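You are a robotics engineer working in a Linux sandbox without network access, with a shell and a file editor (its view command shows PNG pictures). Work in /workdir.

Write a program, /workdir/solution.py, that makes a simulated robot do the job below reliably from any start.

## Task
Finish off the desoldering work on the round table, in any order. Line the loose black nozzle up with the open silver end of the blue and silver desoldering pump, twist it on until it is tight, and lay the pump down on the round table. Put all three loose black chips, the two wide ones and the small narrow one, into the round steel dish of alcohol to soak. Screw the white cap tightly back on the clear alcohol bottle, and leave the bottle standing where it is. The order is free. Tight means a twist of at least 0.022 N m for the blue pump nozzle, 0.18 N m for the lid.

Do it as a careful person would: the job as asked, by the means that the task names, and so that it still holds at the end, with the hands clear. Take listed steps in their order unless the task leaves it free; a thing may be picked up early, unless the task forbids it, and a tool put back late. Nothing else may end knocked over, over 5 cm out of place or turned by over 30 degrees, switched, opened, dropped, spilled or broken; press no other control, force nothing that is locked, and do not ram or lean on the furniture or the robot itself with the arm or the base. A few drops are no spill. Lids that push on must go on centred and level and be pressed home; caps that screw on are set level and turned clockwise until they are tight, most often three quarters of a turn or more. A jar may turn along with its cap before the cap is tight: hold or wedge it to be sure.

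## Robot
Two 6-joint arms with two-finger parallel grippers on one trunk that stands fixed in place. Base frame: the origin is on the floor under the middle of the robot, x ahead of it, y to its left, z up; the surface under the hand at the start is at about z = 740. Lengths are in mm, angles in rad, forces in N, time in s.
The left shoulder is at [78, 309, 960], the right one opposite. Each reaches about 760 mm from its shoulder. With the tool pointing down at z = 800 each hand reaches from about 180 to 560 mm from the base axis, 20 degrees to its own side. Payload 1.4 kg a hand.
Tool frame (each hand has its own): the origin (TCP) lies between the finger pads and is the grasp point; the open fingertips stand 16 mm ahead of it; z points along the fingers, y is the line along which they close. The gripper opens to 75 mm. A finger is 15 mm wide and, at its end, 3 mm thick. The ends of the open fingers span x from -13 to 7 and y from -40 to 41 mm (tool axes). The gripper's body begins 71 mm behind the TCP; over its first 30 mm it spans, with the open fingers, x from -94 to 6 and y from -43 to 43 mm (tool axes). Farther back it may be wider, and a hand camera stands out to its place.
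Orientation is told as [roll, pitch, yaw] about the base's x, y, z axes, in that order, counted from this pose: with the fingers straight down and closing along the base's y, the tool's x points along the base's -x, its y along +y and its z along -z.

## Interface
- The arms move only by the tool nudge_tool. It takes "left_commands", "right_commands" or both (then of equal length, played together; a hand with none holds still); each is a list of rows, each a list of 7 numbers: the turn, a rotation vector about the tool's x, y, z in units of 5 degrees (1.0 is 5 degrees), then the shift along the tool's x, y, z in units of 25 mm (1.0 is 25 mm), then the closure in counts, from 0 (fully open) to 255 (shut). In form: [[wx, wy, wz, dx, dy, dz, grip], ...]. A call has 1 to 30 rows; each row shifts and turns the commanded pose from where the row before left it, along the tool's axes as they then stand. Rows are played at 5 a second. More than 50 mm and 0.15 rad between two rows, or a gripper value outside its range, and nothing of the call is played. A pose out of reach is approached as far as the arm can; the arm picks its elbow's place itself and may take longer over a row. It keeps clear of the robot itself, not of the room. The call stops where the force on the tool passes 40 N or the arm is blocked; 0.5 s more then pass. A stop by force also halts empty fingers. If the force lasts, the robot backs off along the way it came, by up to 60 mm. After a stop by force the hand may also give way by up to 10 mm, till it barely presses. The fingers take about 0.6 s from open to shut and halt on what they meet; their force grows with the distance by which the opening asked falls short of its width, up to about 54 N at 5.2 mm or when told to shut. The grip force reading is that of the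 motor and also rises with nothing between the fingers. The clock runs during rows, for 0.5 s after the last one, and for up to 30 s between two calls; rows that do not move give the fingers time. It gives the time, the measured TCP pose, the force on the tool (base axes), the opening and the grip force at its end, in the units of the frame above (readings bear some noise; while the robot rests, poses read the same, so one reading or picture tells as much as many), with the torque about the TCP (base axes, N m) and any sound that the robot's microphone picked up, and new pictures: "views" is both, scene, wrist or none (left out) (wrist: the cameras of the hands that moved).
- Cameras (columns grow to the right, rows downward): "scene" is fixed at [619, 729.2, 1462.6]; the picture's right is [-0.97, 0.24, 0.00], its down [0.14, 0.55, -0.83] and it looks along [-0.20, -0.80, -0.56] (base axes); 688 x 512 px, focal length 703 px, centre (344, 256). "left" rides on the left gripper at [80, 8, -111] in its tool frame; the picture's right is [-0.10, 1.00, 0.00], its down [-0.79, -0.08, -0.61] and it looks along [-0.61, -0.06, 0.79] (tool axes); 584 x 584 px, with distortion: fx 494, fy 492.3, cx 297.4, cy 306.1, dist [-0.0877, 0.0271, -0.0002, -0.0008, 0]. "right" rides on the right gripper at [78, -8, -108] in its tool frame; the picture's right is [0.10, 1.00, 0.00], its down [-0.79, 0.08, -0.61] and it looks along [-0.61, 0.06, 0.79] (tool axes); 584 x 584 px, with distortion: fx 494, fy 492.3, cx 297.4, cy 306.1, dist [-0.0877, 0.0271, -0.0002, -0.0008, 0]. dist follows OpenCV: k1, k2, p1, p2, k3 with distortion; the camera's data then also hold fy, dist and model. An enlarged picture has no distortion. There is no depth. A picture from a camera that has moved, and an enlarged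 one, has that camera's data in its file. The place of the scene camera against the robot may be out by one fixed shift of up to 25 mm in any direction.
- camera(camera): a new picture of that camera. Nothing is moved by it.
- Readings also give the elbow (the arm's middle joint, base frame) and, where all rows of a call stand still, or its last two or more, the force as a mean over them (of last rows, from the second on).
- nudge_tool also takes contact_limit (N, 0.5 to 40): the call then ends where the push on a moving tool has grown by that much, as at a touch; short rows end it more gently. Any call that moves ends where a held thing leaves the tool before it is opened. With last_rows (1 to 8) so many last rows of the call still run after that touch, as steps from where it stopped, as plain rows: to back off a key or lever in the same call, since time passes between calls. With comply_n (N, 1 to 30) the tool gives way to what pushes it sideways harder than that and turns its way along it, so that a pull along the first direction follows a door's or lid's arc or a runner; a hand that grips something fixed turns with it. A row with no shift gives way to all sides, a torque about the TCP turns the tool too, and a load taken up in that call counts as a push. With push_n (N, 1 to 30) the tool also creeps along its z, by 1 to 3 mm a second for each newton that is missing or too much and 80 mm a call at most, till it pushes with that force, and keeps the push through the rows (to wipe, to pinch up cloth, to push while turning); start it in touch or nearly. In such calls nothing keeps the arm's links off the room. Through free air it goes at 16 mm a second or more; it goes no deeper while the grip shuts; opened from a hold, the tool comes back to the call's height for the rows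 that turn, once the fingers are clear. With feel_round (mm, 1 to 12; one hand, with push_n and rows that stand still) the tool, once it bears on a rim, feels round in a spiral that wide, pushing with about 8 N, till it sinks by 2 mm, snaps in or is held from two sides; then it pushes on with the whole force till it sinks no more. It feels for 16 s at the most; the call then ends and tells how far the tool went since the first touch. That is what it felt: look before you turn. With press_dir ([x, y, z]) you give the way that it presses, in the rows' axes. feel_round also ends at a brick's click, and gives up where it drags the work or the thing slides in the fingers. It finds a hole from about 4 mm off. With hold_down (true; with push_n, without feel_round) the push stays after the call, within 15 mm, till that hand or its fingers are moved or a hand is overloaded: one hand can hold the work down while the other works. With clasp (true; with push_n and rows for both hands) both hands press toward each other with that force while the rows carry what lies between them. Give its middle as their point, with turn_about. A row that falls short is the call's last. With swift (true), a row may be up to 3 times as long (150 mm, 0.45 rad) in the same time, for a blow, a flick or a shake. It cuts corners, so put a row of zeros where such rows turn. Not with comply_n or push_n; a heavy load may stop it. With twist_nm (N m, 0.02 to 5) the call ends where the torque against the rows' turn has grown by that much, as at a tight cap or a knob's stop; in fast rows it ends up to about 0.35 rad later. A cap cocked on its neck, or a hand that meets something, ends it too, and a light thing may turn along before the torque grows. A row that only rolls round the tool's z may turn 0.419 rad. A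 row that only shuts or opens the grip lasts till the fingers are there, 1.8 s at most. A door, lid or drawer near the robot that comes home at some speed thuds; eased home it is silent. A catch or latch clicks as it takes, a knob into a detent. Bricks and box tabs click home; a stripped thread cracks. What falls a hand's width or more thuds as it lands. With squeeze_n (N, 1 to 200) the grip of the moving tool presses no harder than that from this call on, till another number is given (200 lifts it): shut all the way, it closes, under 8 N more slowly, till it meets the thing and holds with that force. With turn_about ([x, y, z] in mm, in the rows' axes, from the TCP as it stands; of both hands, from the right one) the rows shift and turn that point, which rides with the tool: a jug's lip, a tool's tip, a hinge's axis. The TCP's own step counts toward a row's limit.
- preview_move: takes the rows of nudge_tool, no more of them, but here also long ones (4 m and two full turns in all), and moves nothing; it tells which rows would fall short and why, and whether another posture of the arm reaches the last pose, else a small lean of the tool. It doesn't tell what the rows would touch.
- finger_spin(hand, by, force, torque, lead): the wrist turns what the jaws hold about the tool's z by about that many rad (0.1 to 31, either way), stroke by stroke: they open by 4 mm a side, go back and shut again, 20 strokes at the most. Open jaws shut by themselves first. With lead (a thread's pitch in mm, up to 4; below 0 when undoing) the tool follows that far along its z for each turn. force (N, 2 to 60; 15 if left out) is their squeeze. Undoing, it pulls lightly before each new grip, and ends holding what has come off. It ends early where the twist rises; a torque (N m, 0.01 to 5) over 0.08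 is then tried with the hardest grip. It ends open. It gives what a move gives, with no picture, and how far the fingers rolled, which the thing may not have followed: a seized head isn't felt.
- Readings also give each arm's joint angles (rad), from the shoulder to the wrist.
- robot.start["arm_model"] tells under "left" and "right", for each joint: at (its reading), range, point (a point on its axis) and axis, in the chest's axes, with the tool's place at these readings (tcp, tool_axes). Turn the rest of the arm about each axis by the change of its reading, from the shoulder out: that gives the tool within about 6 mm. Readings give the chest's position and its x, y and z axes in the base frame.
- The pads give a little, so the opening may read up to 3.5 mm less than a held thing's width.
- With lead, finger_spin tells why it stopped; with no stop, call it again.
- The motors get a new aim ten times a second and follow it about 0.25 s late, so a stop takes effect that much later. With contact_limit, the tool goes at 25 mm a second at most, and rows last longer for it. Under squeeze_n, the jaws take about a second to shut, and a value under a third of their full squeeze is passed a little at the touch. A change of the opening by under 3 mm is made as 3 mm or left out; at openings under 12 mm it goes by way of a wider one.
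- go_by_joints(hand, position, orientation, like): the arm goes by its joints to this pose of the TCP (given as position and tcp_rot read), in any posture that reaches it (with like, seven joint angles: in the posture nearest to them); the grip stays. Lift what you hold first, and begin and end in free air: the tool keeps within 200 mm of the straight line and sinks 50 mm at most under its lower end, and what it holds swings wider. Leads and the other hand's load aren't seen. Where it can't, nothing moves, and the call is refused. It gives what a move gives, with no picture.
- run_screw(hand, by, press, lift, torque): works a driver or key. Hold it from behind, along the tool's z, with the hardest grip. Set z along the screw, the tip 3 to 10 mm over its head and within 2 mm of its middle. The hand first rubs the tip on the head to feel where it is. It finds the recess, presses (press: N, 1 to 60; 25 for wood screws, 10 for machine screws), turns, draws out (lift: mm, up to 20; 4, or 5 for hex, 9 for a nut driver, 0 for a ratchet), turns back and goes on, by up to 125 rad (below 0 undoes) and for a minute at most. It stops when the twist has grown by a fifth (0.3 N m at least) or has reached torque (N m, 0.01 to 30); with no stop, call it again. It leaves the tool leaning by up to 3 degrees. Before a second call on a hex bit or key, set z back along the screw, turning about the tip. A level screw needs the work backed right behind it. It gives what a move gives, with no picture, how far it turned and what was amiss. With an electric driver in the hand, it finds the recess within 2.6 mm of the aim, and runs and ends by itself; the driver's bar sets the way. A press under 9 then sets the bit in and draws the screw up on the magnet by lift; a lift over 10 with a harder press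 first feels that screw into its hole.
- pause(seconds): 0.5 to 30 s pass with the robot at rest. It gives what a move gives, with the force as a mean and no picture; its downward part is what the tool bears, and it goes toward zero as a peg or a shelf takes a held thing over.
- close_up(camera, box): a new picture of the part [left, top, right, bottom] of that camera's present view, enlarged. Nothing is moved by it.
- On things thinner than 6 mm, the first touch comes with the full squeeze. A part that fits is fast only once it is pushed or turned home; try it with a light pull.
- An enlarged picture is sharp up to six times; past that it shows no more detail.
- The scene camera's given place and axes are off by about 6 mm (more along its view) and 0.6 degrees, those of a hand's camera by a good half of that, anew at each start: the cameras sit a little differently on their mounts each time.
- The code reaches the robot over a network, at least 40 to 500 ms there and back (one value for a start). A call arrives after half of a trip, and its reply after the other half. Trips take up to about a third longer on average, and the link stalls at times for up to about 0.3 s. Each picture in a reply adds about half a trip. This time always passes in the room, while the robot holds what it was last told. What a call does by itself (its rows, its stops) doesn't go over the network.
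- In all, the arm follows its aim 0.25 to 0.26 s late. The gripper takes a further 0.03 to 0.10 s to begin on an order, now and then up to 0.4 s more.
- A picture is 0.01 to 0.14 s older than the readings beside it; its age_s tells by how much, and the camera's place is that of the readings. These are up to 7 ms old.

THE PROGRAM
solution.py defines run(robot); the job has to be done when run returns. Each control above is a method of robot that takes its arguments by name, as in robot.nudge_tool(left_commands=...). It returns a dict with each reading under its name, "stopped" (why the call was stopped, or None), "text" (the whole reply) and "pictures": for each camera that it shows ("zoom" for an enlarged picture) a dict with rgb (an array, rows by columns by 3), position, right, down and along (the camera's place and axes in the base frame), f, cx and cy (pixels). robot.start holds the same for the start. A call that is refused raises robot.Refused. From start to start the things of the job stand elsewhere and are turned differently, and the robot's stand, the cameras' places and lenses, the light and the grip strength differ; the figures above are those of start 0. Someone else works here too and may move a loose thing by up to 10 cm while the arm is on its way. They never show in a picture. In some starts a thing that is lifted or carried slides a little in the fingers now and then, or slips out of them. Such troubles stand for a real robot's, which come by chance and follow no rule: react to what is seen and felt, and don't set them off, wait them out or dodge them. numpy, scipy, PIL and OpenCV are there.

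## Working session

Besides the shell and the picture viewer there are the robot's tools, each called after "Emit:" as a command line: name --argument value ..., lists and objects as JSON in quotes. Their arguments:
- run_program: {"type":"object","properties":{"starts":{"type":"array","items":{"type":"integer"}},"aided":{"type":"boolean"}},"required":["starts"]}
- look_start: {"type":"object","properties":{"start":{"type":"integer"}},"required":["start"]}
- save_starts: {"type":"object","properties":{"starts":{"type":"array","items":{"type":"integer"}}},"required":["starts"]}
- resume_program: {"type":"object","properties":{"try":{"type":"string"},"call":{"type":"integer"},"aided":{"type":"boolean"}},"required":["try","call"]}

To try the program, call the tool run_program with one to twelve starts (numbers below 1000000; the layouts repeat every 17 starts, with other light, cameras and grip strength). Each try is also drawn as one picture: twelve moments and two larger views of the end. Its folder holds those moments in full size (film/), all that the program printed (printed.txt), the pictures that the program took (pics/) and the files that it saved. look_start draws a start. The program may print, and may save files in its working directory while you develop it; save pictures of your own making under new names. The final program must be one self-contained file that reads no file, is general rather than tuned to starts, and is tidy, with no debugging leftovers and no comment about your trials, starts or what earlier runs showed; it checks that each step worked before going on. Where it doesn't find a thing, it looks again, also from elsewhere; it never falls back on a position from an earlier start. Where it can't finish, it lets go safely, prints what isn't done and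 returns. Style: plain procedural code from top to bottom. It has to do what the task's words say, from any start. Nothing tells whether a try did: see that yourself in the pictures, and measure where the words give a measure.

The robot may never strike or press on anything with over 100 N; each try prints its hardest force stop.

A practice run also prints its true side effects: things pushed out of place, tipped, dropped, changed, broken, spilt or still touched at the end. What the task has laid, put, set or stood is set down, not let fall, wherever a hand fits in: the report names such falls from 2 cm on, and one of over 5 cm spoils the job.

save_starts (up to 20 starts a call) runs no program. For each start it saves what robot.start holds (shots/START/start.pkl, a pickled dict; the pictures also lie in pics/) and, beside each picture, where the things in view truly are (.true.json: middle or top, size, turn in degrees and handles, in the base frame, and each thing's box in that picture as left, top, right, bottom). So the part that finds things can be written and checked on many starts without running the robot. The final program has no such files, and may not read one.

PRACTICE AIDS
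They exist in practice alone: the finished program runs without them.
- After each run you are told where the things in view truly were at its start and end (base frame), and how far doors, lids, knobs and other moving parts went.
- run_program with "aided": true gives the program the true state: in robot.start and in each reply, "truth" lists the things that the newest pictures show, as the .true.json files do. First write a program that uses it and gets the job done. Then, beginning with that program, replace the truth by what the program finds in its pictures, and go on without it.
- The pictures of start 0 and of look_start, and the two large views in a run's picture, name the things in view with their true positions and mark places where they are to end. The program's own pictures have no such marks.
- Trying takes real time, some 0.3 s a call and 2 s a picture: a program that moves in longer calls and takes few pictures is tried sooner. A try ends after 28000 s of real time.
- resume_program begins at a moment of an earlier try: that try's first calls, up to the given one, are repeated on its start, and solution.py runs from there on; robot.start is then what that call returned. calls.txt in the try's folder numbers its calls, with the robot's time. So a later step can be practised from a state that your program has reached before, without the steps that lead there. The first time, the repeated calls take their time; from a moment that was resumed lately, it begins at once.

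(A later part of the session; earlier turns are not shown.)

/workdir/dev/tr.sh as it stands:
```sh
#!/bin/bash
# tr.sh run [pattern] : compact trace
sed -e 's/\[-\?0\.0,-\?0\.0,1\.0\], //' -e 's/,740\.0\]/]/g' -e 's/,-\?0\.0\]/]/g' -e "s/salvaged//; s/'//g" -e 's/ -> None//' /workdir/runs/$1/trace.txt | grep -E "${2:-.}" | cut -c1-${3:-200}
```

```bash
cd /workdir/dev && ./tr.sh 032_start57 'cap|RAISED' 150 | head -40; echo; ./tr.sh 032_start62 'cap|RAISED|fit_round' 150 | head -50
```

```text
[27 54.8] find -> (cap, [293.4,104.6], 0.0, 0.87) 
[27 54.8] stand_up cap 
[27 54.8] best_way (cap, [293.4,104.6], 0.0, 0.87) ... -> [left, 5.5, 0.19] 
[40 99.0] pick_up (cap, [293.6,104.5], 0.0, 0.87) [left, 5.5, 0.19] w=26.6 foot=[4.6,-0.0,18.0]
[47 109.3] DROP cap [417.4 194.3 879.8]
[49 112.3] seat_cap RAISED Trouble(the cap slipped out of the left hand)
[77 171.7] find -> (cap, [439.3,-42.3], 0.0, 0.37) 
[94 218.8] wait_aside RAISED Trouble(the nozzle slipped out of the right hand)
[121 275.9] find -> (cap, [439.2,-39.4], 0.0, 0.36) 
[225 479.8] find -> (cap, [366.2,207.0], 0.0, 0.35) 
[225 479.8] stand_up cap 
[270 582.0] find -> (cap, [438.5,-42.4], 0.0, 0.35) 
[424 889.0] stand_up cap 
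[472 984.2] find -> (cap, [439.1,-42.3], 0.0, 0.38) 
[472 984.2] stand_up cap 
[516 1080.8] find -> (cap, [436.5,-37.9], 0.0, 0.37) 
[516 1080.8] stand_up cap 
[567 1186.4] find -> (cap, [365.5,206.4], 0.0, 0.35) 
[567 1186.4] stand_up cap 

[27 53.2] find -> (cap, [321.5,75.0], 0.0, 0.87) 
[27 53.2] stand_up cap 
[27 53.2] best_way (cap, [321.5,75.0], 0.0, 0.87) ... -> [left, 4.19, 0.19] 
[33 92.0] fit_round -> [[321.7,75.0], 0.67] (far, 13.6, 15.5) d=[0.17,-0.07]
[38 95.6] fit_round -> [[320.7,74.8], 0.75] (far, 13.6, 15.5) d=[-0.95,-0.16]
[42 101.1] pick_up (cap, [320.7,74.8], 0.0, 0.87) [left, 4.19, 0.19] w=26.5 foot=[2.2,-0.0,18.3]
[44 106.9] DROP cap [333.5  91.7 901.8]
[46 110.0] seat_cap RAISED Trouble(the cap slipped out of the left hand)
[73 165.8] find -> (cap, [333.0,91.0], 0.0, 0.83) 
[77 191.8] fit_round -> [[367.3,-78.2], 0.93] (near, 9.84, 0) d=[0.23,0.24]
[82 195.9] fit_round -> [[367.4,-78.1], 0.96] (near, 9.84, 0) d=[0.09,0.09]
[153 356.1] find -> (cap, [333.0,91.0], 0.0, 0.82) 
[216 485.6] pick_up RAISED Trouble(the narrow chip is not where it was)
[242 540.3] find -> (cap, [333.0,91.0], 0.0, 0.83) 
[242 540.3] stand_up cap 
[248 564.6] fit_round -> [[333.2,90.9], 0.67] (far, 13.6, 15.5) d=[0.24,-0.07]
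[253 568.4] fit_round -> [[332.4,90.0], 0.54] (far, 13.6, 15.5) d=[-0.82,-0.94]
[253 568.4] pick_up RAISED Trouble(the cap is not where it was)
[253 568.4] best_way RAISED Trouble(the cap is not where it was)
[281 628.4] find -> (cap, [333.0,91.0], 0.0, 0.83) 
[313 700.1] fit_round -> [[421.9,-103.5,944.4], [-0.01,0.01,1.0], 0.81] (near, 9.84, 0) d=[0.7,0.3,-1.6]
[317 703.1] fit_round -> [[422.0,-102.7,945.2], [-0.0,0.01,1.0], 0.89] (near, 9.84, 0) d=[-0.06,0.92,0.57]
[325 718.9] fit_round -> [[422.3,-102.7,945.5], [-0.0,0.01,1.0], 0.92] (near, 9.84, 0) d=[0.2,1.2,0.5]
[333 734.5] fit_round -> [[422.1,-103.2,947.6], [-0.01,0.02,1.0], 0.97] (near, 9.84, 0) d=[0.37,0.93,0.48]
[342 750.5] fit_round -> [[422.7,-102.6,947.3], [-0.01,0.01,1.0], 0.95] (near, 9.84, 0) d=[0.1,1.1,0.2]
[352 763.5] fit_round -> [[422.1,-103.0,948.4], [-0.02,0.02,1.0], 0.95] (near, 9.84, 0) d=[0.3,1.2,0.2]
[422 902.2] find -> (cap, [333.0,91.0], 0.0, 0.83) 
[422 902.2] stand_up cap 
[428 924.5] fit_round -> [[332.7,91.2], 0.6] (far, 13.6, 15.5) d=[-0.27,0.19]
[428 924.5] pick_up RAISED Trouble(the cap is not where it was)
[428 924.5] best_way RAISED Trouble(the cap is not where it was)
[456 985.0] find -> (cap, [333.0,91.0], 0.0, 0.83) 
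[480 1039.2] find -> (cap, [333.0,91.0], 0.0, 0.82) 
[480 1039.2] stand_up cap 
[486 1059.8] fit_round -> [[333.2,91.0], 0.65] (far, 13.6, 15.5) d=[0.18,-0.05]
[486 1059.8] pick_up RAISED Trouble(the cap is not where it was)
[486 1059.8] best_way RAISED Trouble(the cap is not where it was)
[514 1119.3] find -> (cap, [333.0,91.0], 0.0, 0.83) 
[538 1173.1] find -> (cap, [333.0,91.0], 0.0, 0.83) 
[538 1173.1] stand_up cap 
[544 1195.2] fit_round -> [[332.7,91.2], 0.6] (far, 13.6, 15.5) d=[-0.25,0.2]
[544 1195.2] pick_up RAISED Trouble(the cap is not where it was)
[544 1195.2] best_way RAISED Trouble(the cap is not where it was)
[572 1255.6] find -> (cap, [333.0,91.0], 0.0, 0.82) 
[596 1309.6] find -> (cap, [333.0,91.0], 0.0, 0.82) 
[596 1309.6] stand_up cap 
[602 1329.3] fit_round -> [[333.2,91.0], 0.62] (far, 13.6, 15.5) d=[0.26,-0.03]
[602 1329.3] pick_up RAISED Trouble(the cap is not where it was)
[602 1329.3] best_way RAISED Trouble(the cap is not where it was)
[630 1388.9] find -> (cap, [333.0,91.0], 0.0, 0.83) 
```

View /workdir/runs/032_start62/film.png

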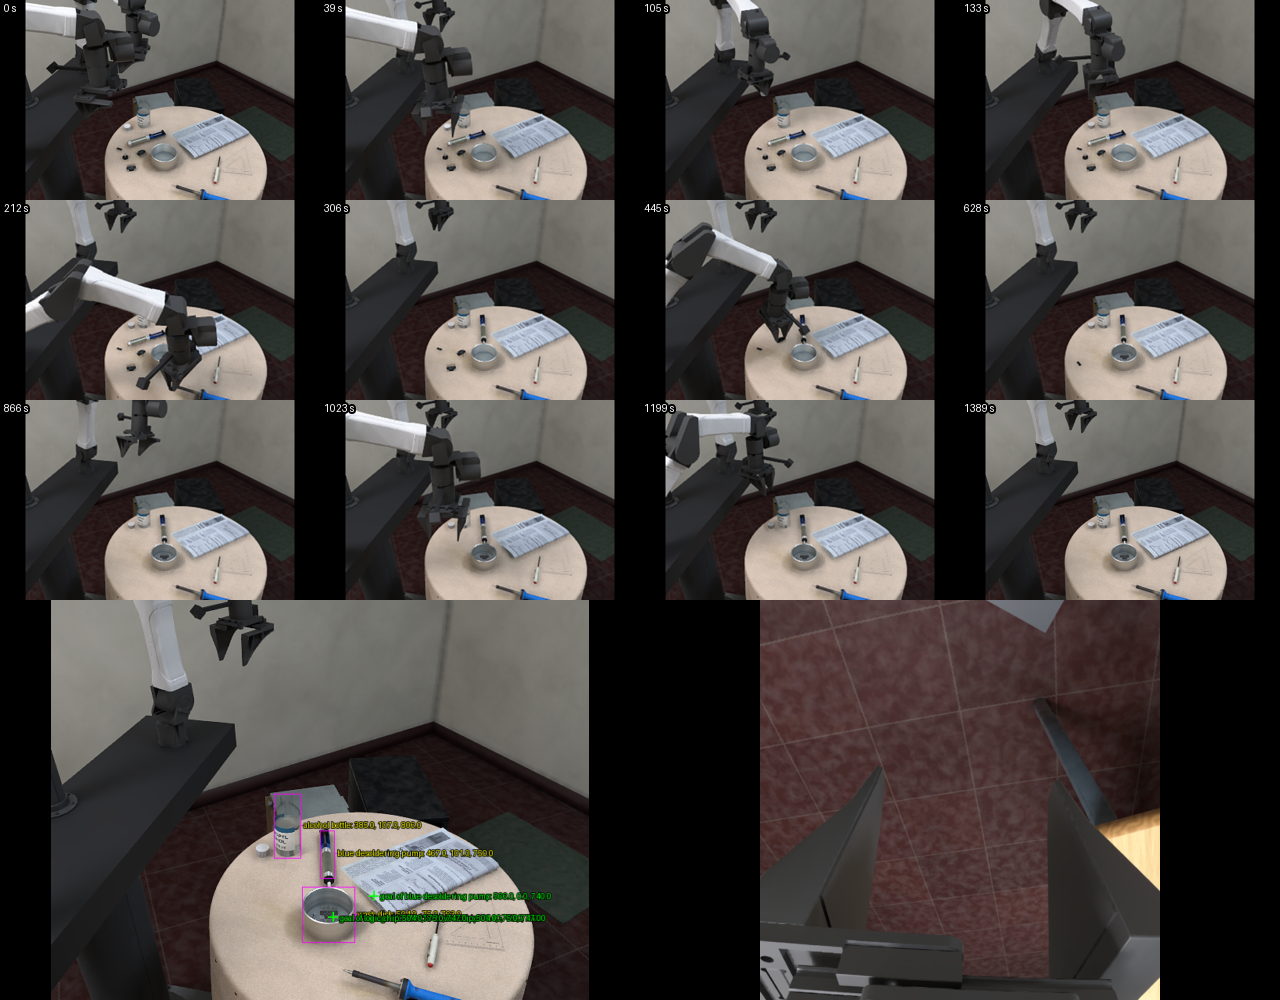

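```bash
cd /workdir; ls dev dev/p; wc -l dev/p/*.py
```

```text
dev:
build.sh
bv.pkl
cal
calls.py
e1.py
e2.py
e3.py
e4.py
e5.py
e6.py
e7.py
e8.py
e9.py
ed.py
fake.py
joints.py
kin.py
lay
lay.py
ld.py
lib0.py
m0.png
m1.png
m2.png
map10.png
map2.png
map4.png
mkset.py
mont.py
o0.txt
o1.txt
p
reg.py
reg10.pkl
reg2.pkl
reg4.pkl
seat.pkl
set
sol.py
summ.py
t1.py
t10.py
t11.py
t12.py
t13.py
t14.py
t15.py
t16.py
t17.py
t18.py
t19.py
t2.py
t20.py
t21.py
t22.py
t23.py
t24.py
t25.py
t26.py
t27.py
t28.py
t29.py
t3.py
t30.py
t31.py
t32.py
t33.py
t34.py
t35.py
t36.py
t37.py
t38.py
t39.py
t4.py
t40.py
t41.py
t42.py
t43.py
t44.py
t45.py
t46.py
t47.py
t48.py
t49.py
t5.py
t50.py
t51.py
t52.py
t53.py
t54.py
t55.py
t56.py
t57.py
t6.py
t60.py
t61.py
t62.py
t63.py
t64.py
t65.py
t66.py
t67.py
t68.py
t69.py
t7.py
t70.py
t71.py
t72.py
t73.py
t74.py
t75.py
t76.py
t77.py
t78.py
t79.py
t8.py
t80.py
t9.py
tr.sh
two.pkl
undefined.py
v.png
vis0.py
x1.py
x10.py
x11.py
x12.py
x13.py
x2.py
x20.py
x21.py
x22.py
x3.py
x4.py
x5.py
x6.py
x7.py
x8.py
x9.py

dev/p:
a_head.py
b_kin.py
c_move.py
d_view.py
e_cloth.py
f_survey.py
g_find.py
h_fit.py
i_space.py
j_look.py
k_pick.py
l_screw.py
m_cap.py
n_nozzle.py
o_chips.py
p_run.py
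y_log.py
   72 dev/p/a_head.py
  112 dev/p/b_kin.py
  104 dev/p/c_move.py
   87 dev/p/d_view.py
   99 dev/p/e_cloth.py
  153 dev/p/f_survey.py
  228 dev/p/g_find.py
   96 dev/p/h_fit.py
  116 dev/p/i_space.py
   96 dev/p/j_look.py
  211 dev/p/k_pick.py
   89 dev/p/l_screw.py
  133 dev/p/m_cap.py
  160 dev/p/n_nozzle.py
   94 dev/p/o_chips.py
   55 dev/p/p_run.py
   77 dev/p/y_log.py
 1982 total
```

```bash
cd /workdir/dev; cat p/a_head.py p/b_kin.py p/c_move.py
```

```text
"""Finish off the desoldering work: chips into the dish, nozzle on the pump, cap on the bottle.

The arms' readings are several degrees off, so every hand picture is matched against the
weave of the tablecloth as the scene camera sees it.  That gives the true pose of the hand.
All places below are in that table frame, in mm; angles are in rad.
"""
from itertools import product

import cv2
import numpy as np
from scipy.optimize import least_squares
from scipy.spatial import cKDTree
from scipy.spatial.transform import Rotation

HANDS = ("left", "right")
TABLE_Z = 740.0
TABLE_RADIUS = 283.0
CLEAR_Z = 945.0                    # height of the TCP at which the fingers pass over everything
TIP = 16.0                         # the fingertips stand this far ahead of the TCP
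UP = np.array([0.0, 0.0, 1.0])
TOOL_DOWN = np.diag([-1.0, 1.0, -1.0])
JOINTS = [0, 1, 3, 4, 5, 6]        # the readings' third joint is fixed
SAG = np.radians([0.0, 0.05, 0.05, 0.7, 0.6, 0.3])    # usual give of each joint per N m

state = {}                         # the robot, its latest readings, the table and the things
arms = {}                          # for each hand: its model, calibration and last command


class Trouble(Exception):
    """A step did not work out."""


# ---------------------------------------------------------------- geometry

def norm(v):
    return float(np.linalg.norm(v))


def unit(v):
    return np.asarray(v, float) / norm(v)


def turn(rotvec):
    return cv2.Rodrigues(np.asarray(rotvec, float))[0]


def rotvec_of(matrix):
    return Rotation.from_matrix(matrix).as_rotvec()


def orthonormal(matrix):
    u, _, vt = np.linalg.svd(matrix)
    return u @ vt


def attitude(yaw, lean=0.0):
    """Tool axes: turned by yaw, the fingers leaning away from the camera's side by lean."""
    return turn([0, 0, yaw]) @ turn([0, -lean, 0]) @ TOOL_DOWN


def heading(angle):
    return np.array([np.cos(angle), np.sin(angle), 0.0])


def wrap(angle):
    return (angle + np.pi) % (2 * np.pi) - np.pi


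def at_height(point, height):
    return np.array([point[0], point[1], TABLE_Z + height])


# ---------------------------------------------------------------- arm model

def load_arm(hand, start):
    model = start["arm_model"][hand]
    chest = np.array(start["chest position"], float)
    axes = np.array(model["axis"], float)[JOINTS]
    camera = make_view(start["pictures"][hand])
    position, rotation = read_pose(hand, start)
    arm = dict(at=np.array(model["at"])[JOINTS], limits=np.array(model["range"])[JOINTS],
               points=np.array(model["point"])[JOINTS] + chest,
               axes=axes / np.linalg.norm(axes, axis=1)[:, None],
               tcp=np.array(model["tcp"]) + chest, tool=orthonormal(np.array(model["tool_axes"]).T),
               eye=rotation.T @ (camera["C"] - position), eye_axes=rotation.T @ camera["R"],
               offsets=np.zeros(6), sag=SAG.copy(), shift=np.zeros(3),
               fix=(np.zeros(3), np.zeros(3)), grip=0, held=None)
    arm["limits"][2, 0] = 0.5    # the elbow stays bent
    arms[hand] = arm
    arm["aim"] = read_joints(hand)


def chain(hand, q):
    """The tool's place and axes, and each joint's point and axis, at the joint angles q."""
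    arm = arms[hand]
    rotation, shift, points, axes = np.eye(3), np.zeros(3), [], []
    for point, axis, angle in zip(arm["points"], arm["axes"], q - arm["at"]):
        points.append(rotation @ point + shift)
        axes.append(rotation @ axis)
        step = turn(axis * angle)
        shift = shift + rotation @ (point - step @ point)
        rotation = rotation @ step
    return rotation @ arm["tcp"] + shift, rotation @ arm["tool"], np.array(points), np.array(axes)


def gravity_torques(hand, q):
    position, rotation, points, axes = chain(hand, q)
    middles = np.array([(points[1] + points[2]) / 2, (points[2] + points[3]) / 2, points[4],
                        points[5], position + rotation @ [-44, 0, -90]])
    weights = np.array([1.5, 1.0, 0.45, 0.4, 0.7]) * 9.81e-3
    torques = np.zeros(6)
    for j in range(1, 6):
        lever = weights[j - 1:] @ (middles[j - 1:] - points[j])
        torques[j] = axes[j, 1] * lever[0] - axes[j, 0] * lever[1]
    return torques


def true_chain(hand, q):
    """As chain, but where the arm truly stands when its joints read q."""
    arm = arms[hand]
    position, rotation, points, axes = chain(hand, q + arm["offsets"] + arm["sag"] * gravity_torques(hand, q))
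    shift = arm["shift"] + arm["fix"][0]
    return position + shift, turn(arm["fix"][1]) @ rotation, points + shift, axes


def solve_joints(hand, position, rotation, q, model=true_chain, steps=40, margin=0.0):
    """Joint readings near q that bring the tool to a pose, and by how much (mm) they miss it."""
    low, high = (arms[hand]["limits"] + [margin, -margin]).T
    for _ in range(steps):
        here, axes_here, points, axes = model(hand, q)
        error = np.r_[position - here, 200 * cv2.Rodrigues(rotation @ axes_here.T)[0].ravel()]
        if norm(error) < 0.02:
            break
        jacobian = np.vstack([np.cross(axes, here - points).T, 200 * axes.T])
        pull = jacobian.T @ error
        jacobian *= ((q > low) | (pull > 0)) & ((q < high) | (pull < 0))
        step = np.linalg.solve(jacobian.T @ jacobian + 50 * np.eye(6), jacobian.T @ error)
        moved = np.clip(q + step * min(1.0, 0.4 / np.abs(step).max()), low, high)
        if np.abs(moved - q).max() < 1e-4:
            break
        q = moved
    return q, norm(error)


def bearing(hand, point):
    """The direction from an arm's base to a point."""
    base = arms[hand]["points"][0]
    return np.arctan2(point[1] - base[1], point[0] - base[0])


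def posture(hand, position, rotation, margin=0.06):
    """Joint readings for a pose, well inside their ranges, or None."""
    side = 1.0 if hand == "right" else -1.0
    towards = bearing(hand, position)
    roll = wrap(towards - np.arctan2(-rotation[0, 1], rotation[1, 1]))
    seed = np.array([side * towards, 0.7, 1.3, 1.0, np.pi / 2, np.clip(side * roll, -2, 2)])
    q, miss = solve_joints(hand, position, rotation, seed)
    low, high = arms[hand]["limits"].T
    return q if miss < 0.3 and np.all(q > low + margin) and np.all(q < high - margin) else None


def read_pose(hand, readings):
    rotation = Rotation.from_euler("xyz", readings[hand + "_tcp_rot"]).as_matrix() @ TOOL_DOWN
    return np.array(readings[hand + "_position"], float), rotation


def read_joints(hand):
    """The joint readings, refined by the finer reading of the tool's place."""
    q = np.array(state["readings"][hand + "_joint angles"], float)[JOINTS]
    return solve_joints(hand, *read_pose(hand, state["readings"]), q, chain, steps=2)[0]


def tool_pose(hand):
    return true_chain(hand, read_joints(hand))[:2]


def other_than(hand):
    return HANDS[hand == "left"]


def opening(hand):
    return state["readings"][hand + "_grip_width"]


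# ---------------------------------------------------------------- moving

FRICTION = np.array([4.0, 11.0, 5.0, 3.8, 3.8, 3.8]) * 1e-3    # how far a moving joint trails its command


def call(name, **arguments):
    reply = getattr(state["robot"], name)(**arguments)
    state["readings"].update({key: value for key, value in reply.items() if key != "pictures"})
    return reply


def rows_through(hand, aims):
    """Rows for nudge_tool that lead the command through a list of joint angles."""
    rows = []
    position, rotation = chain(hand, arms[hand]["aim"])[:2]
    for q in aims:
        next_position, next_rotation = chain(hand, q)[:2]
        spin = rotvec_of(rotation.T @ next_rotation)
        parts = int(max(norm(spin) / 0.145, norm(next_position - position) / 48)) + 1
        for _ in range(parts):
            shift = rotation.T @ (next_position - position) / parts
            rows.append([*map(float, spin / parts / np.radians(5)), *map(float, shift / 25), arms[hand]["grip"]])
            rotation = rotation @ turn(spin / parts)
        position, rotation = next_position, next_rotation
    return rows


def play(hand, path, touching=False, **options):
    """Lead the joints through a list of readings.  Returns True if a twist_nm among the options ended it.

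    The command runs ahead by what friction holds back.  What a hand in free air still misses
    at the end goes into the estimate of where its command stands.
    """
    drive, aims = np.zeros(6), []
    for before, q in zip([read_joints(hand), *path], path):
        drive = np.clip(drive + (q - before) / 0.002, -1, 1)
        aims.append(q + FRICTION * drive)
    rows = rows_through(hand, aims)
    for first in range(0, len(rows), 30):
        stopped = call("nudge_tool", **{hand + "_commands": rows[first:first + 30]}, **options)["stopped"]
        if stopped:
            break
    miss = read_joints(hand) - path[-1]
    share = 0.0 if touching else 0.6 if np.abs(miss).max() < 0.03 else 1.0
    arms[hand]["aim"] = read_joints(hand) if stopped else aims[-1] + share * miss
    for holder in HANDS:
        check_hold(holder)
    if stopped and "torque" not in stopped:
        raise Trouble(f"the {hand} arm was stopped: {stopped}")
    return bool(stopped)


def check_hold(hand):
    thing = arms[hand]["held"]
    if thing and opening(hand) < thing["width"] - 4:
        arms[hand]["held"] = None
        raise Trouble(f"the {thing['kind']} slipped out of the {hand} hand")


def swing(hand, q, pace=1.0):
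    """Go by the joints to the readings q, through free air."""
    begin = read_joints(hand)
    distance = norm(chain(hand, q)[0] - chain(hand, begin)[0])
    count = int(max(distance / 35, np.abs(q - begin).max() / 0.11) / pace) + 2
    shares = np.linspace(0, 1, count + 1)[1:]
    arms[hand]["fix"] = (np.zeros(3), np.zeros(3))
    play(hand, [begin + (q - begin) * (s + (1 - np.cos(np.pi * s)) / 2) / 2 for s in shares])


def line(hand, position, rotation=None, step=15.0, touching=False):
    """Move the tool straight to a pose, by rows of about step mm."""
    q = read_joints(hand)
    begin, begin_rotation = true_chain(hand, q)[:2]
    spin = np.zeros(3) if rotation is None else rotvec_of(rotation @ begin_rotation.T)
    count = int(max(norm(position - begin) / step, norm(spin) / 0.1)) + 1
    path = []
    for share in np.linspace(0, 1, count + 1)[1:]:
        q = solve_joints(hand, begin + share * (position - begin), turn(share * spin) @ begin_rotation, q)[0]
        path.append(q)
    play(hand, path, touching)


def settle(hand, position, rotation, tolerance=1.2, tries=5):
    """Correct the tool in free air until it stands at a pose, asking for less after so many tries."""
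    for slack in [0] * tries + [2, 3, 4, 6]:
        here, axes = tool_pose(hand)
        if norm(position - here) < tolerance + slack and norm(rotvec_of(rotation @ axes.T)) < 0.02 + 0.01 * slack:
            return
        line(hand, position, rotation, 8)
    check_arrival(hand, position, 8)


def check_arrival(hand, position, slack):
    if norm(tool_pose(hand)[0] - position) > slack:
        raise Trouble(f"the {hand} hand did not get where it was sent")


def set_grip(hand, width, squeeze=200):
    """Open or shut the fingers to a width in mm."""
    arms[hand]["grip"] = int(round(np.clip(255 * (1 - width / 75), 0, 255)))
    if call("nudge_tool", **{hand + "_commands": [[0, 0, 0, 0, 0, 0, arms[hand]["grip"]]]}, squeeze_n=squeeze)["stopped"]:
        arms[hand]["aim"] = read_joints(hand)
```

```bash
cd /workdir/dev; cat p/d_view.py p/e_cloth.py p/f_survey.py
```

```text
# ---------------------------------------------------------------- pictures

def make_view(picture):
    axes = orthonormal(np.array([picture["right"], picture["down"], picture["along"]], float).T)
    lens = np.array([[picture["f"], 0, picture["cx"]], [0, picture.get("fy", picture["f"]), picture["cy"]], [0, 0, 1.0]])
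    return dict(rgb=np.ascontiguousarray(picture["rgb"]), C=np.array(picture["position"], float), R=axes,
                K=lens, dist=np.array(picture.get("dist", np.zeros(5)), float))


def project(view, points):
    local = (points - view["C"]) @ view["R"]
    depth = np.maximum(local[..., 2], 1e-3)
    x, y = local[..., 0] / depth, local[..., 1] / depth
    k1, k2, p1, p2, _ = view["dist"]
    if k1:
        r2 = np.minimum(x * x + y * y, 2.0)
        scale = 1 + k1 * r2 + k2 * r2 * r2
        x, y = (x * scale + 2 * p1 * x * y + p2 * (r2 + 2 * x * x),
                y * scale + p1 * (r2 + 2 * y * y) + 2 * p2 * x * y)
    lens = view["K"]
    return np.stack([lens[0, 0] * x + lens[0, 2], lens[1, 1] * y + lens[1, 2]], -1)


def rays(view, pixels):
    flat = cv2.undistortPoints(np.array(pixels, float).reshape(-1, 1, 2), view["K"], view["dist"]).reshape(-1, 2)
    return np.c_[flat, np.ones(len(flat))] @ view["R"].T


def on_level(view, pixels, height=0.0):
    """Where the rays through pixels meet the level plane at a height over the table."""
    directions = rays(view, pixels)
    return view["C"] + directions * ((TABLE_Z + height - view["C"][2]) / directions[:, 2])[:, None]


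def sample(view, points, image=None):
    """The picture's values at a two-dimensional array of points in space."""
    pixels = project(view, points).astype(np.float32)
    return cv2.remap(view["rgb"] if image is None else image, pixels[..., 0], pixels[..., 1], cv2.INTER_LINEAR)


def level_grid(corner, shape, pitch, height=0.0):
    grid = np.empty((*shape, 3), np.float32)
    grid[..., 0] = (corner[0] + pitch * np.arange(shape[0]))[:, None]
    grid[..., 1] = corner[1] + pitch * np.arange(shape[1])
    grid[..., 2] = TABLE_Z + height
    return grid


def displaced(view, change):
    """A view whose camera is shifted by change[:3] and turned by change[3:] mm at 300 mm."""
    return dict(view, C=view["C"] + change[:3], R=turn(change[3:] / 300) @ view["R"])


def blur(image, sigma):
    return cv2.GaussianBlur(image, (0, 0), sigma)


def scene_view(box=None):
    if box is None:
        view = make_view(call("camera", camera="scene")["pictures"]["scene"])
    else:
        view = make_view(call("close_up", camera="scene", box=[int(v) for v in box])["pictures"]["zoom"])
    return dict(view, C=state["scene"]["C"], R=state["scene"]["R"])


def scene_close_up(middle, reach):
    """An enlarged scene picture of everything within reach of a point."""
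    whole = state["scene"]
    rows, columns = whole["rgb"].shape[:2]
    half = reach * whole["K"][0, 0] / norm(middle - whole["C"]) * np.array([1.0, rows / columns])
    centre = np.clip(project(whole, middle), half, [columns, rows] - half)
    return scene_view([*(centre - half), *(centre + half)])


def hand_view(hand, box=None):
    """A new picture of a hand's camera, placed by the calibrated arm model."""
    if box is None:
        view = make_view(call("camera", camera=hand)["pictures"][hand])
    else:
        view = make_view(call("close_up", camera=hand, box=[int(v) for v in box])["pictures"]["zoom"])
    return dict(view, **camera_pose(hand, *tool_pose(hand)), hand=hand, q=read_joints(hand), width=opening(hand))


def camera_pose(hand, position, rotation):
    return dict(C=position + rotation @ arms[hand]["eye"], R=rotation @ arms[hand]["eye_axes"])


# ---------------------------------------------------------------- the hand's true pose, from the tablecloth

MAP_PITCH = 0.6
MAP_SIZE = 1200
PATCH = 18


def weave(rgb):
    """The cloth's fine mottle at unit contrast in a picture of the table's plane, and where it shows."""
    colour = rgb.astype(np.float32)
    grey = np.log(colour.mean(2) + 5)
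    smooth = blur(colour, 1.7)
    plain = np.abs(blur(grey, 1.5) - blur(grey, 4.2)) < 0.06
    cloth = plain & (smooth.mean(2) > 45) & (smooth[..., 0] > smooth[..., 2])
    cloth = cv2.erode(cloth.astype(np.uint8), np.ones((5, 5))).astype(np.float32)

    def local_mean(image, sigma):
        return blur(image * cloth, sigma) / (blur(cloth, sigma) + 1e-4)

    fine = (local_mean(grey, 0.85) - local_mean(grey, 4.2)) * cloth
    return fine / np.sqrt(local_mean(fine * fine, 6.5) + 1e-6) * cloth, cloth


def build_map(views):
    """Lay the weave of the views together; later views replace earlier ones."""
    corner = state["table"][:2] - MAP_SIZE * MAP_PITCH / 2
    grid = level_grid(corner, (MAP_SIZE, MAP_SIZE), MAP_PITCH)
    pattern, known = np.zeros((2, MAP_SIZE, MAP_SIZE), np.float32)
    for view in views:
        fine, cloth = weave(sample(view, grid))
        pattern, known = np.where(cloth > 0, fine, pattern), np.maximum(known, cloth)
    state["map"] = dict(grid=grid, pattern=pattern, known=known)


def match_patches(view, search, most):
    """Points of the table as the view places them, and where the map has the same weave."""
    grid, pattern, known = (state["map"][key] for key in ("grid", "pattern", "known"))
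    shown = np.argwhere((sample(view, grid[::8, ::8]).max(2) > 45) & (known[::8, ::8] > 0)) * 8
    if len(shown) < 40:
        return np.zeros((0, 3)), np.zeros((0, 3))
    border = PATCH + search
    low, high = np.maximum(shown.min(0), search), np.minimum(shown.max(0), MAP_SIZE - search)
    fine, cloth = weave(sample(view, grid[low[0]:high[0], low[1]:high[1]]))
    cover = cv2.blur(cloth, (2 * PATCH, 2 * PATCH))[PATCH:-PATCH:16, PATCH:-PATCH:16]
    places = np.argwhere(cover > 0.75) * 16 + PATCH
    seen, mapped = [], []
    for i, j in places[np.unique(np.linspace(0, len(places) - 1, min(most, len(places))).astype(int))]:
        a, b = low + (i, j)
        score = cv2.matchTemplate(pattern[a - border:a + border, b - border:b + border],
                                  fine[i - PATCH:i + PATCH, j - PATCH:j + PATCH], cv2.TM_CCORR)
        k, m = np.unravel_index(score.argmax(), score.shape)
        if score[k, m] > 0.25 * (2 * PATCH) ** 2 and 0 < min(k, m) and max(k, m) < 2 * search:
            shift = [k + peak_offset(*score[k - 1:k + 2, m]) - search, m + peak_offset(*score[k, m - 1:m + 2]) - search, 0]
            seen.append(grid[a, b])
            mapped.append(grid[a, b] + MAP_PITCH * np.array(shift))
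    return np.array(seen, float).reshape(-1, 3), np.array(mapped, float).reshape(-1, 3)


def peak_offset(before, peak, after):
    return 0.5 * (after - before) / max(2 * peak - after - before, 1e-9)


def fit_camera(view, points, pixels):
    """The view with its camera placed so that the points fall on the pixels, and what is left over."""
    fit = least_squares(lambda x: np.r_[(project(displaced(view, x), points) - pixels).ravel(), x * 0.02],
                        np.zeros(6), loss="soft_l1", f_scale=0.3)
    return displaced(view, fit.x), fit.fun[:-6]


def register(view, rough=False):
    """The view with its camera placed by the weave, or None if too little of that is matched."""
    stages = [(100, 2.5, 90), (12, 1.5, 150), (3, 1.0, 250)] if rough else [(20, 1.2, 100), (3, 0.5, 250)]
    for search, tolerance, most in stages:
        seen, mapped = match_patches(view, search, most)
        if len(seen) < 15:
            return None
        agree = cv2.findHomography(seen[:, :2], mapped[:, :2], cv2.RANSAC, tolerance, maxIters=5000)[1].ravel() > 0
        if agree.sum() < 12:
            return None
        points, pixels = mapped[agree], project(view, seen[agree])
        view = fit_camera(view, points, pixels)[0]
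    return dict(view, points=points, pixels=pixels) if len(points) >= 25 else None


def look(hand):
    """Take a hand picture and correct the hand's pose by it."""
    arm = arms[hand]
    view = hand_view(hand)
    placed = register(view)
    if placed is None or np.linalg.eigvalsh(np.cov(placed["points"][:, :2].T))[0] < 12 ** 2:
        return view
    position, rotation = tool_pose(hand)
    seen_rotation = placed["R"] @ arm["eye_axes"].T
    seen_position = placed["C"] - seen_rotation @ arm["eye"]
    arm["fix"] = (arm["fix"][0] + seen_position - position,
                  rotvec_of(seen_rotation @ rotation.T @ turn(arm["fix"][1])))
    return placed


# ---------------------------------------------------------------- survey and calibration

def find_table(view):
    """The middle of the round table, from the largest even patch of cloth that a scene picture shows."""
    corner, pitch = np.array([0.0, -600.0]), 3.0
    colour = blur(sample(view, level_grid(corner, (400, 400), pitch)).astype(np.float32), 1) + 1
    warmth = np.log(colour[..., 0] / colour[..., 2])
    light = colour.mean(2) > 0.6 * np.percentile(colour.mean(2), 93)
    cloth = cv2.morphologyEx((light & (warmth < 0.5)).astype(np.uint8), cv2.MORPH_CLOSE, np.ones((9, 9)))
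    inside = cv2.circle(np.zeros((241, 241), np.float32), (120, 120), 100, 1, -1)
    outside = cv2.circle(np.zeros((241, 241), np.float32), (120, 120), 112, 1, 16)
    score = cv2.filter2D(cloth.astype(np.float32), -1, inside - outside, borderType=cv2.BORDER_CONSTANT)
    return at_height(corner + pitch * np.array(np.unravel_index(score.argmax(), score.shape)), 0)


def viewing_posture(hand, point, roll, height, lean=0.0, bank=0.0):
    """Joint readings from which the hand's camera has a point of the table in the clear part of its picture."""
    yaw = bearing(hand, point) + roll
    for extra in np.arange(0.0, 0.9, 0.1):
        for ahead in (0.4, 0.55):
            rotation = attitude(yaw, lean + extra) @ turn([bank, 0, 0])
            sight = rotation @ [-np.sin(ahead), 0, np.cos(ahead)]
            eye = point + sight * height / sight[2]
            position = eye - rotation @ arms[hand]["eye"]
            q = posture(hand, position, rotation)
            if q is not None and position[2] >= CLEAR_Z - 15:
                return q
    return None


def survey_views(hand):
    """Pictures of the hand's side of the table from well differing postures."""
    side = 1.0 if hand == "left" else -1.0
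    stations = [(-50, 200, 0.0, 320, -0.2, 0.0), (-140, 150, -1.3, 320, 0.0, 0.0), (-170, 60, 0.0, 380, -0.1, 0.2),
                (-170, 70, 1.1, 310, 0.0, 0.0), (-50, 60, 0.0, 320, 0.25, -0.2)]
    views = []
    for dx, dy, roll, height, lean, bank in stations:
        q = viewing_posture(hand, state["table"] + [dx, side * dy, 0], side * roll, height, lean, side * bank)
        if q is not None:
            go(hand, q)
            views.append(hand_view(hand))
    return views


FINGERTIP = np.array([5.0, 1.6, 15.0])    # the point that find_fingertips sees; y is counted from the pad


def find_fingertips(hand, views):
    """Pixels of the two open fingertips, which stay dark while the background changes."""
    grey = np.max([view["rgb"].mean(2) for view in views], 0).astype(np.float32)
    view = dict(views[0], C=arms[hand]["eye"], R=arms[hand]["eye_axes"])
    tips = []
    for side in (-1, 1):
        u, v = project(view, fingertip(side, 75.0)).astype(int)
        window = cv2.resize(grey[v - 45:v + 45, u - 45:u + 45], None, fx=4, fy=4, interpolation=cv2.INTER_CUBIC)
        dark = window < (np.percentile(window, 2) + np.percentile(window, 70)) / 2
        _, labels = cv2.connectedComponents(dark.astype(np.uint8))
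        rows, columns = np.nonzero(labels == np.bincount(labels[-1][dark[-1]]).argmax())
        end = rows < rows.min() + 24
        tips.append([(columns[end].mean() - 1.5) / 4 + u - 45, (rows[end].mean() - 1.5) / 4 + v - 45])
    return np.array(tips)


def fingertip(side, width):
    return np.array([FINGERTIP[0], side * (width / 2 + FINGERTIP[1]), FINGERTIP[2]])


def calibrate_eye(hand, views):
    """Find where the camera sits on its hand from where it sees the fingertips."""
    arm = arms[hand]
    tips = np.array([fingertip(side, opening(hand)) for side in (-1, 1)])
    pixels = find_fingertips(hand, views)
    view = dict(views[0], C=arm["eye"], R=arm["eye_axes"])
    fit = least_squares(lambda x: np.r_[(project(displaced(view, x), tips) - pixels).ravel() / 0.3, x[:3] / 4, x[3:] / 1.5], np.zeros(6))
    if np.abs(fit.x).max() < 20:
        view = displaced(view, fit.x)
        arm["eye"], arm["eye_axes"] = view["C"], view["R"]


def level_scene(views):
    """Tilt the scene camera until the table is a true plane to all the hand pictures."""
    scene = state["scene"]
    scene_pixels = [project(scene, view["points"]) for view in views]

    def refit(tilt):
        tilted = displaced(scene, np.r_[0, 0, 0, tilt, 0])
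        return tilted, [fit_camera(view, on_level(tilted, pixels), view["pixels"])
                        for view, pixels in zip(views, scene_pixels)]

    fit = least_squares(lambda tilt: np.concatenate([rest for _, rest in refit(tilt - 100)[1]]), np.full(2, 100.0),
                        diff_step=0.003, loss="soft_l1", f_scale=0.3, max_nfev=4)
    state["scene"], fits = refit(fit.x - 100)
    return [view for view, _ in fits]


def calibrate_arms(views):
    """Fit the joints' offsets and give, and the map's place and scale, to the placed hand pictures."""
    middle = state["table"]
    spreads = np.r_[np.radians([2.0, 2.0, 2.0, 3.0, 3.0, 3.0]), np.radians([0.01, 0.08, 0.08, 0.4, 0.4, 0.3]), 1.0, 1.0]

    def apply(x):
        for hand, values in zip(HANDS, x[5:].reshape(2, -1) * spreads):
            arms[hand].update(offsets=values[:6], sag=SAG + values[6:12], shift=np.r_[values[12:], 2 * x[4]])
        spin = turn(0.01 * x[3] * UP)
        return lambda view: dict(view, C=middle + (1 + 0.05 * x[0]) * spin @ (view["C"] - middle) + np.r_[30 * x[1:3], 0],
                                 R=spin @ view["R"])

    def misfit(x):
        to_base = apply(x)
        errors = [x]
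        for view in map(to_base, views):
            model = camera_pose(view["hand"], *true_chain(view["hand"], view["q"])[:2])
            errors += [(view["C"] - model["C"]) / 1.0, cv2.Rodrigues(view["R"] @ model["R"].T)[0].ravel() / 0.004]
        return np.concatenate(errors)

    fit = least_squares(misfit, np.zeros(5 + 2 * len(spreads)), loss="soft_l1", f_scale=2.0, max_nfev=12)
    to_base = apply(fit.x)
    state["scene"] = to_base(state["scene"])
    return [to_base(view) for view in views]


def calibrate(scene_views, hand_views):
    for hand in HANDS:
        calibrate_eye(hand, [view for view in hand_views if view["hand"] == hand])
    build_map(scene_views)
    placed = [view for view in (register(view, rough=True) for view in hand_views) if view is not None]
    placed = calibrate_arms(level_scene(placed))
    scene_views = [dict(view, C=state["scene"]["C"], R=state["scene"]["R"]) for view in scene_views]
    build_map(scene_views)
    return scene_views, placed


def survey():
    """Look the table over with all three cameras and calibrate them and the arms against it."""
    start = state["robot"].start
    state.update(scene=make_view(start["pictures"]["scene"]), things=[])
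    for hand in HANDS:
        load_arm(hand, start)
    for hand in HANDS:
        park(hand)
    whole = scene_view()
    state["table"] = find_table(whole)
    scene_views = [whole] + [scene_close_up(state["table"] + [-110, dy, 0], 210) for dy in (-130, 130)]
    hand_views = []
    for hand in HANDS:
        hand_views += survey_views(hand)
        park(hand)
    scene_views, hand_views = calibrate(scene_views, hand_views)
    views = [prepare(view) for view in scene_views[1:] + hand_views]
    state["table"] = find_rings(views, [(0, TABLE_RADIUS)], state["table"], 45, 2.0)[0]
    return views
```

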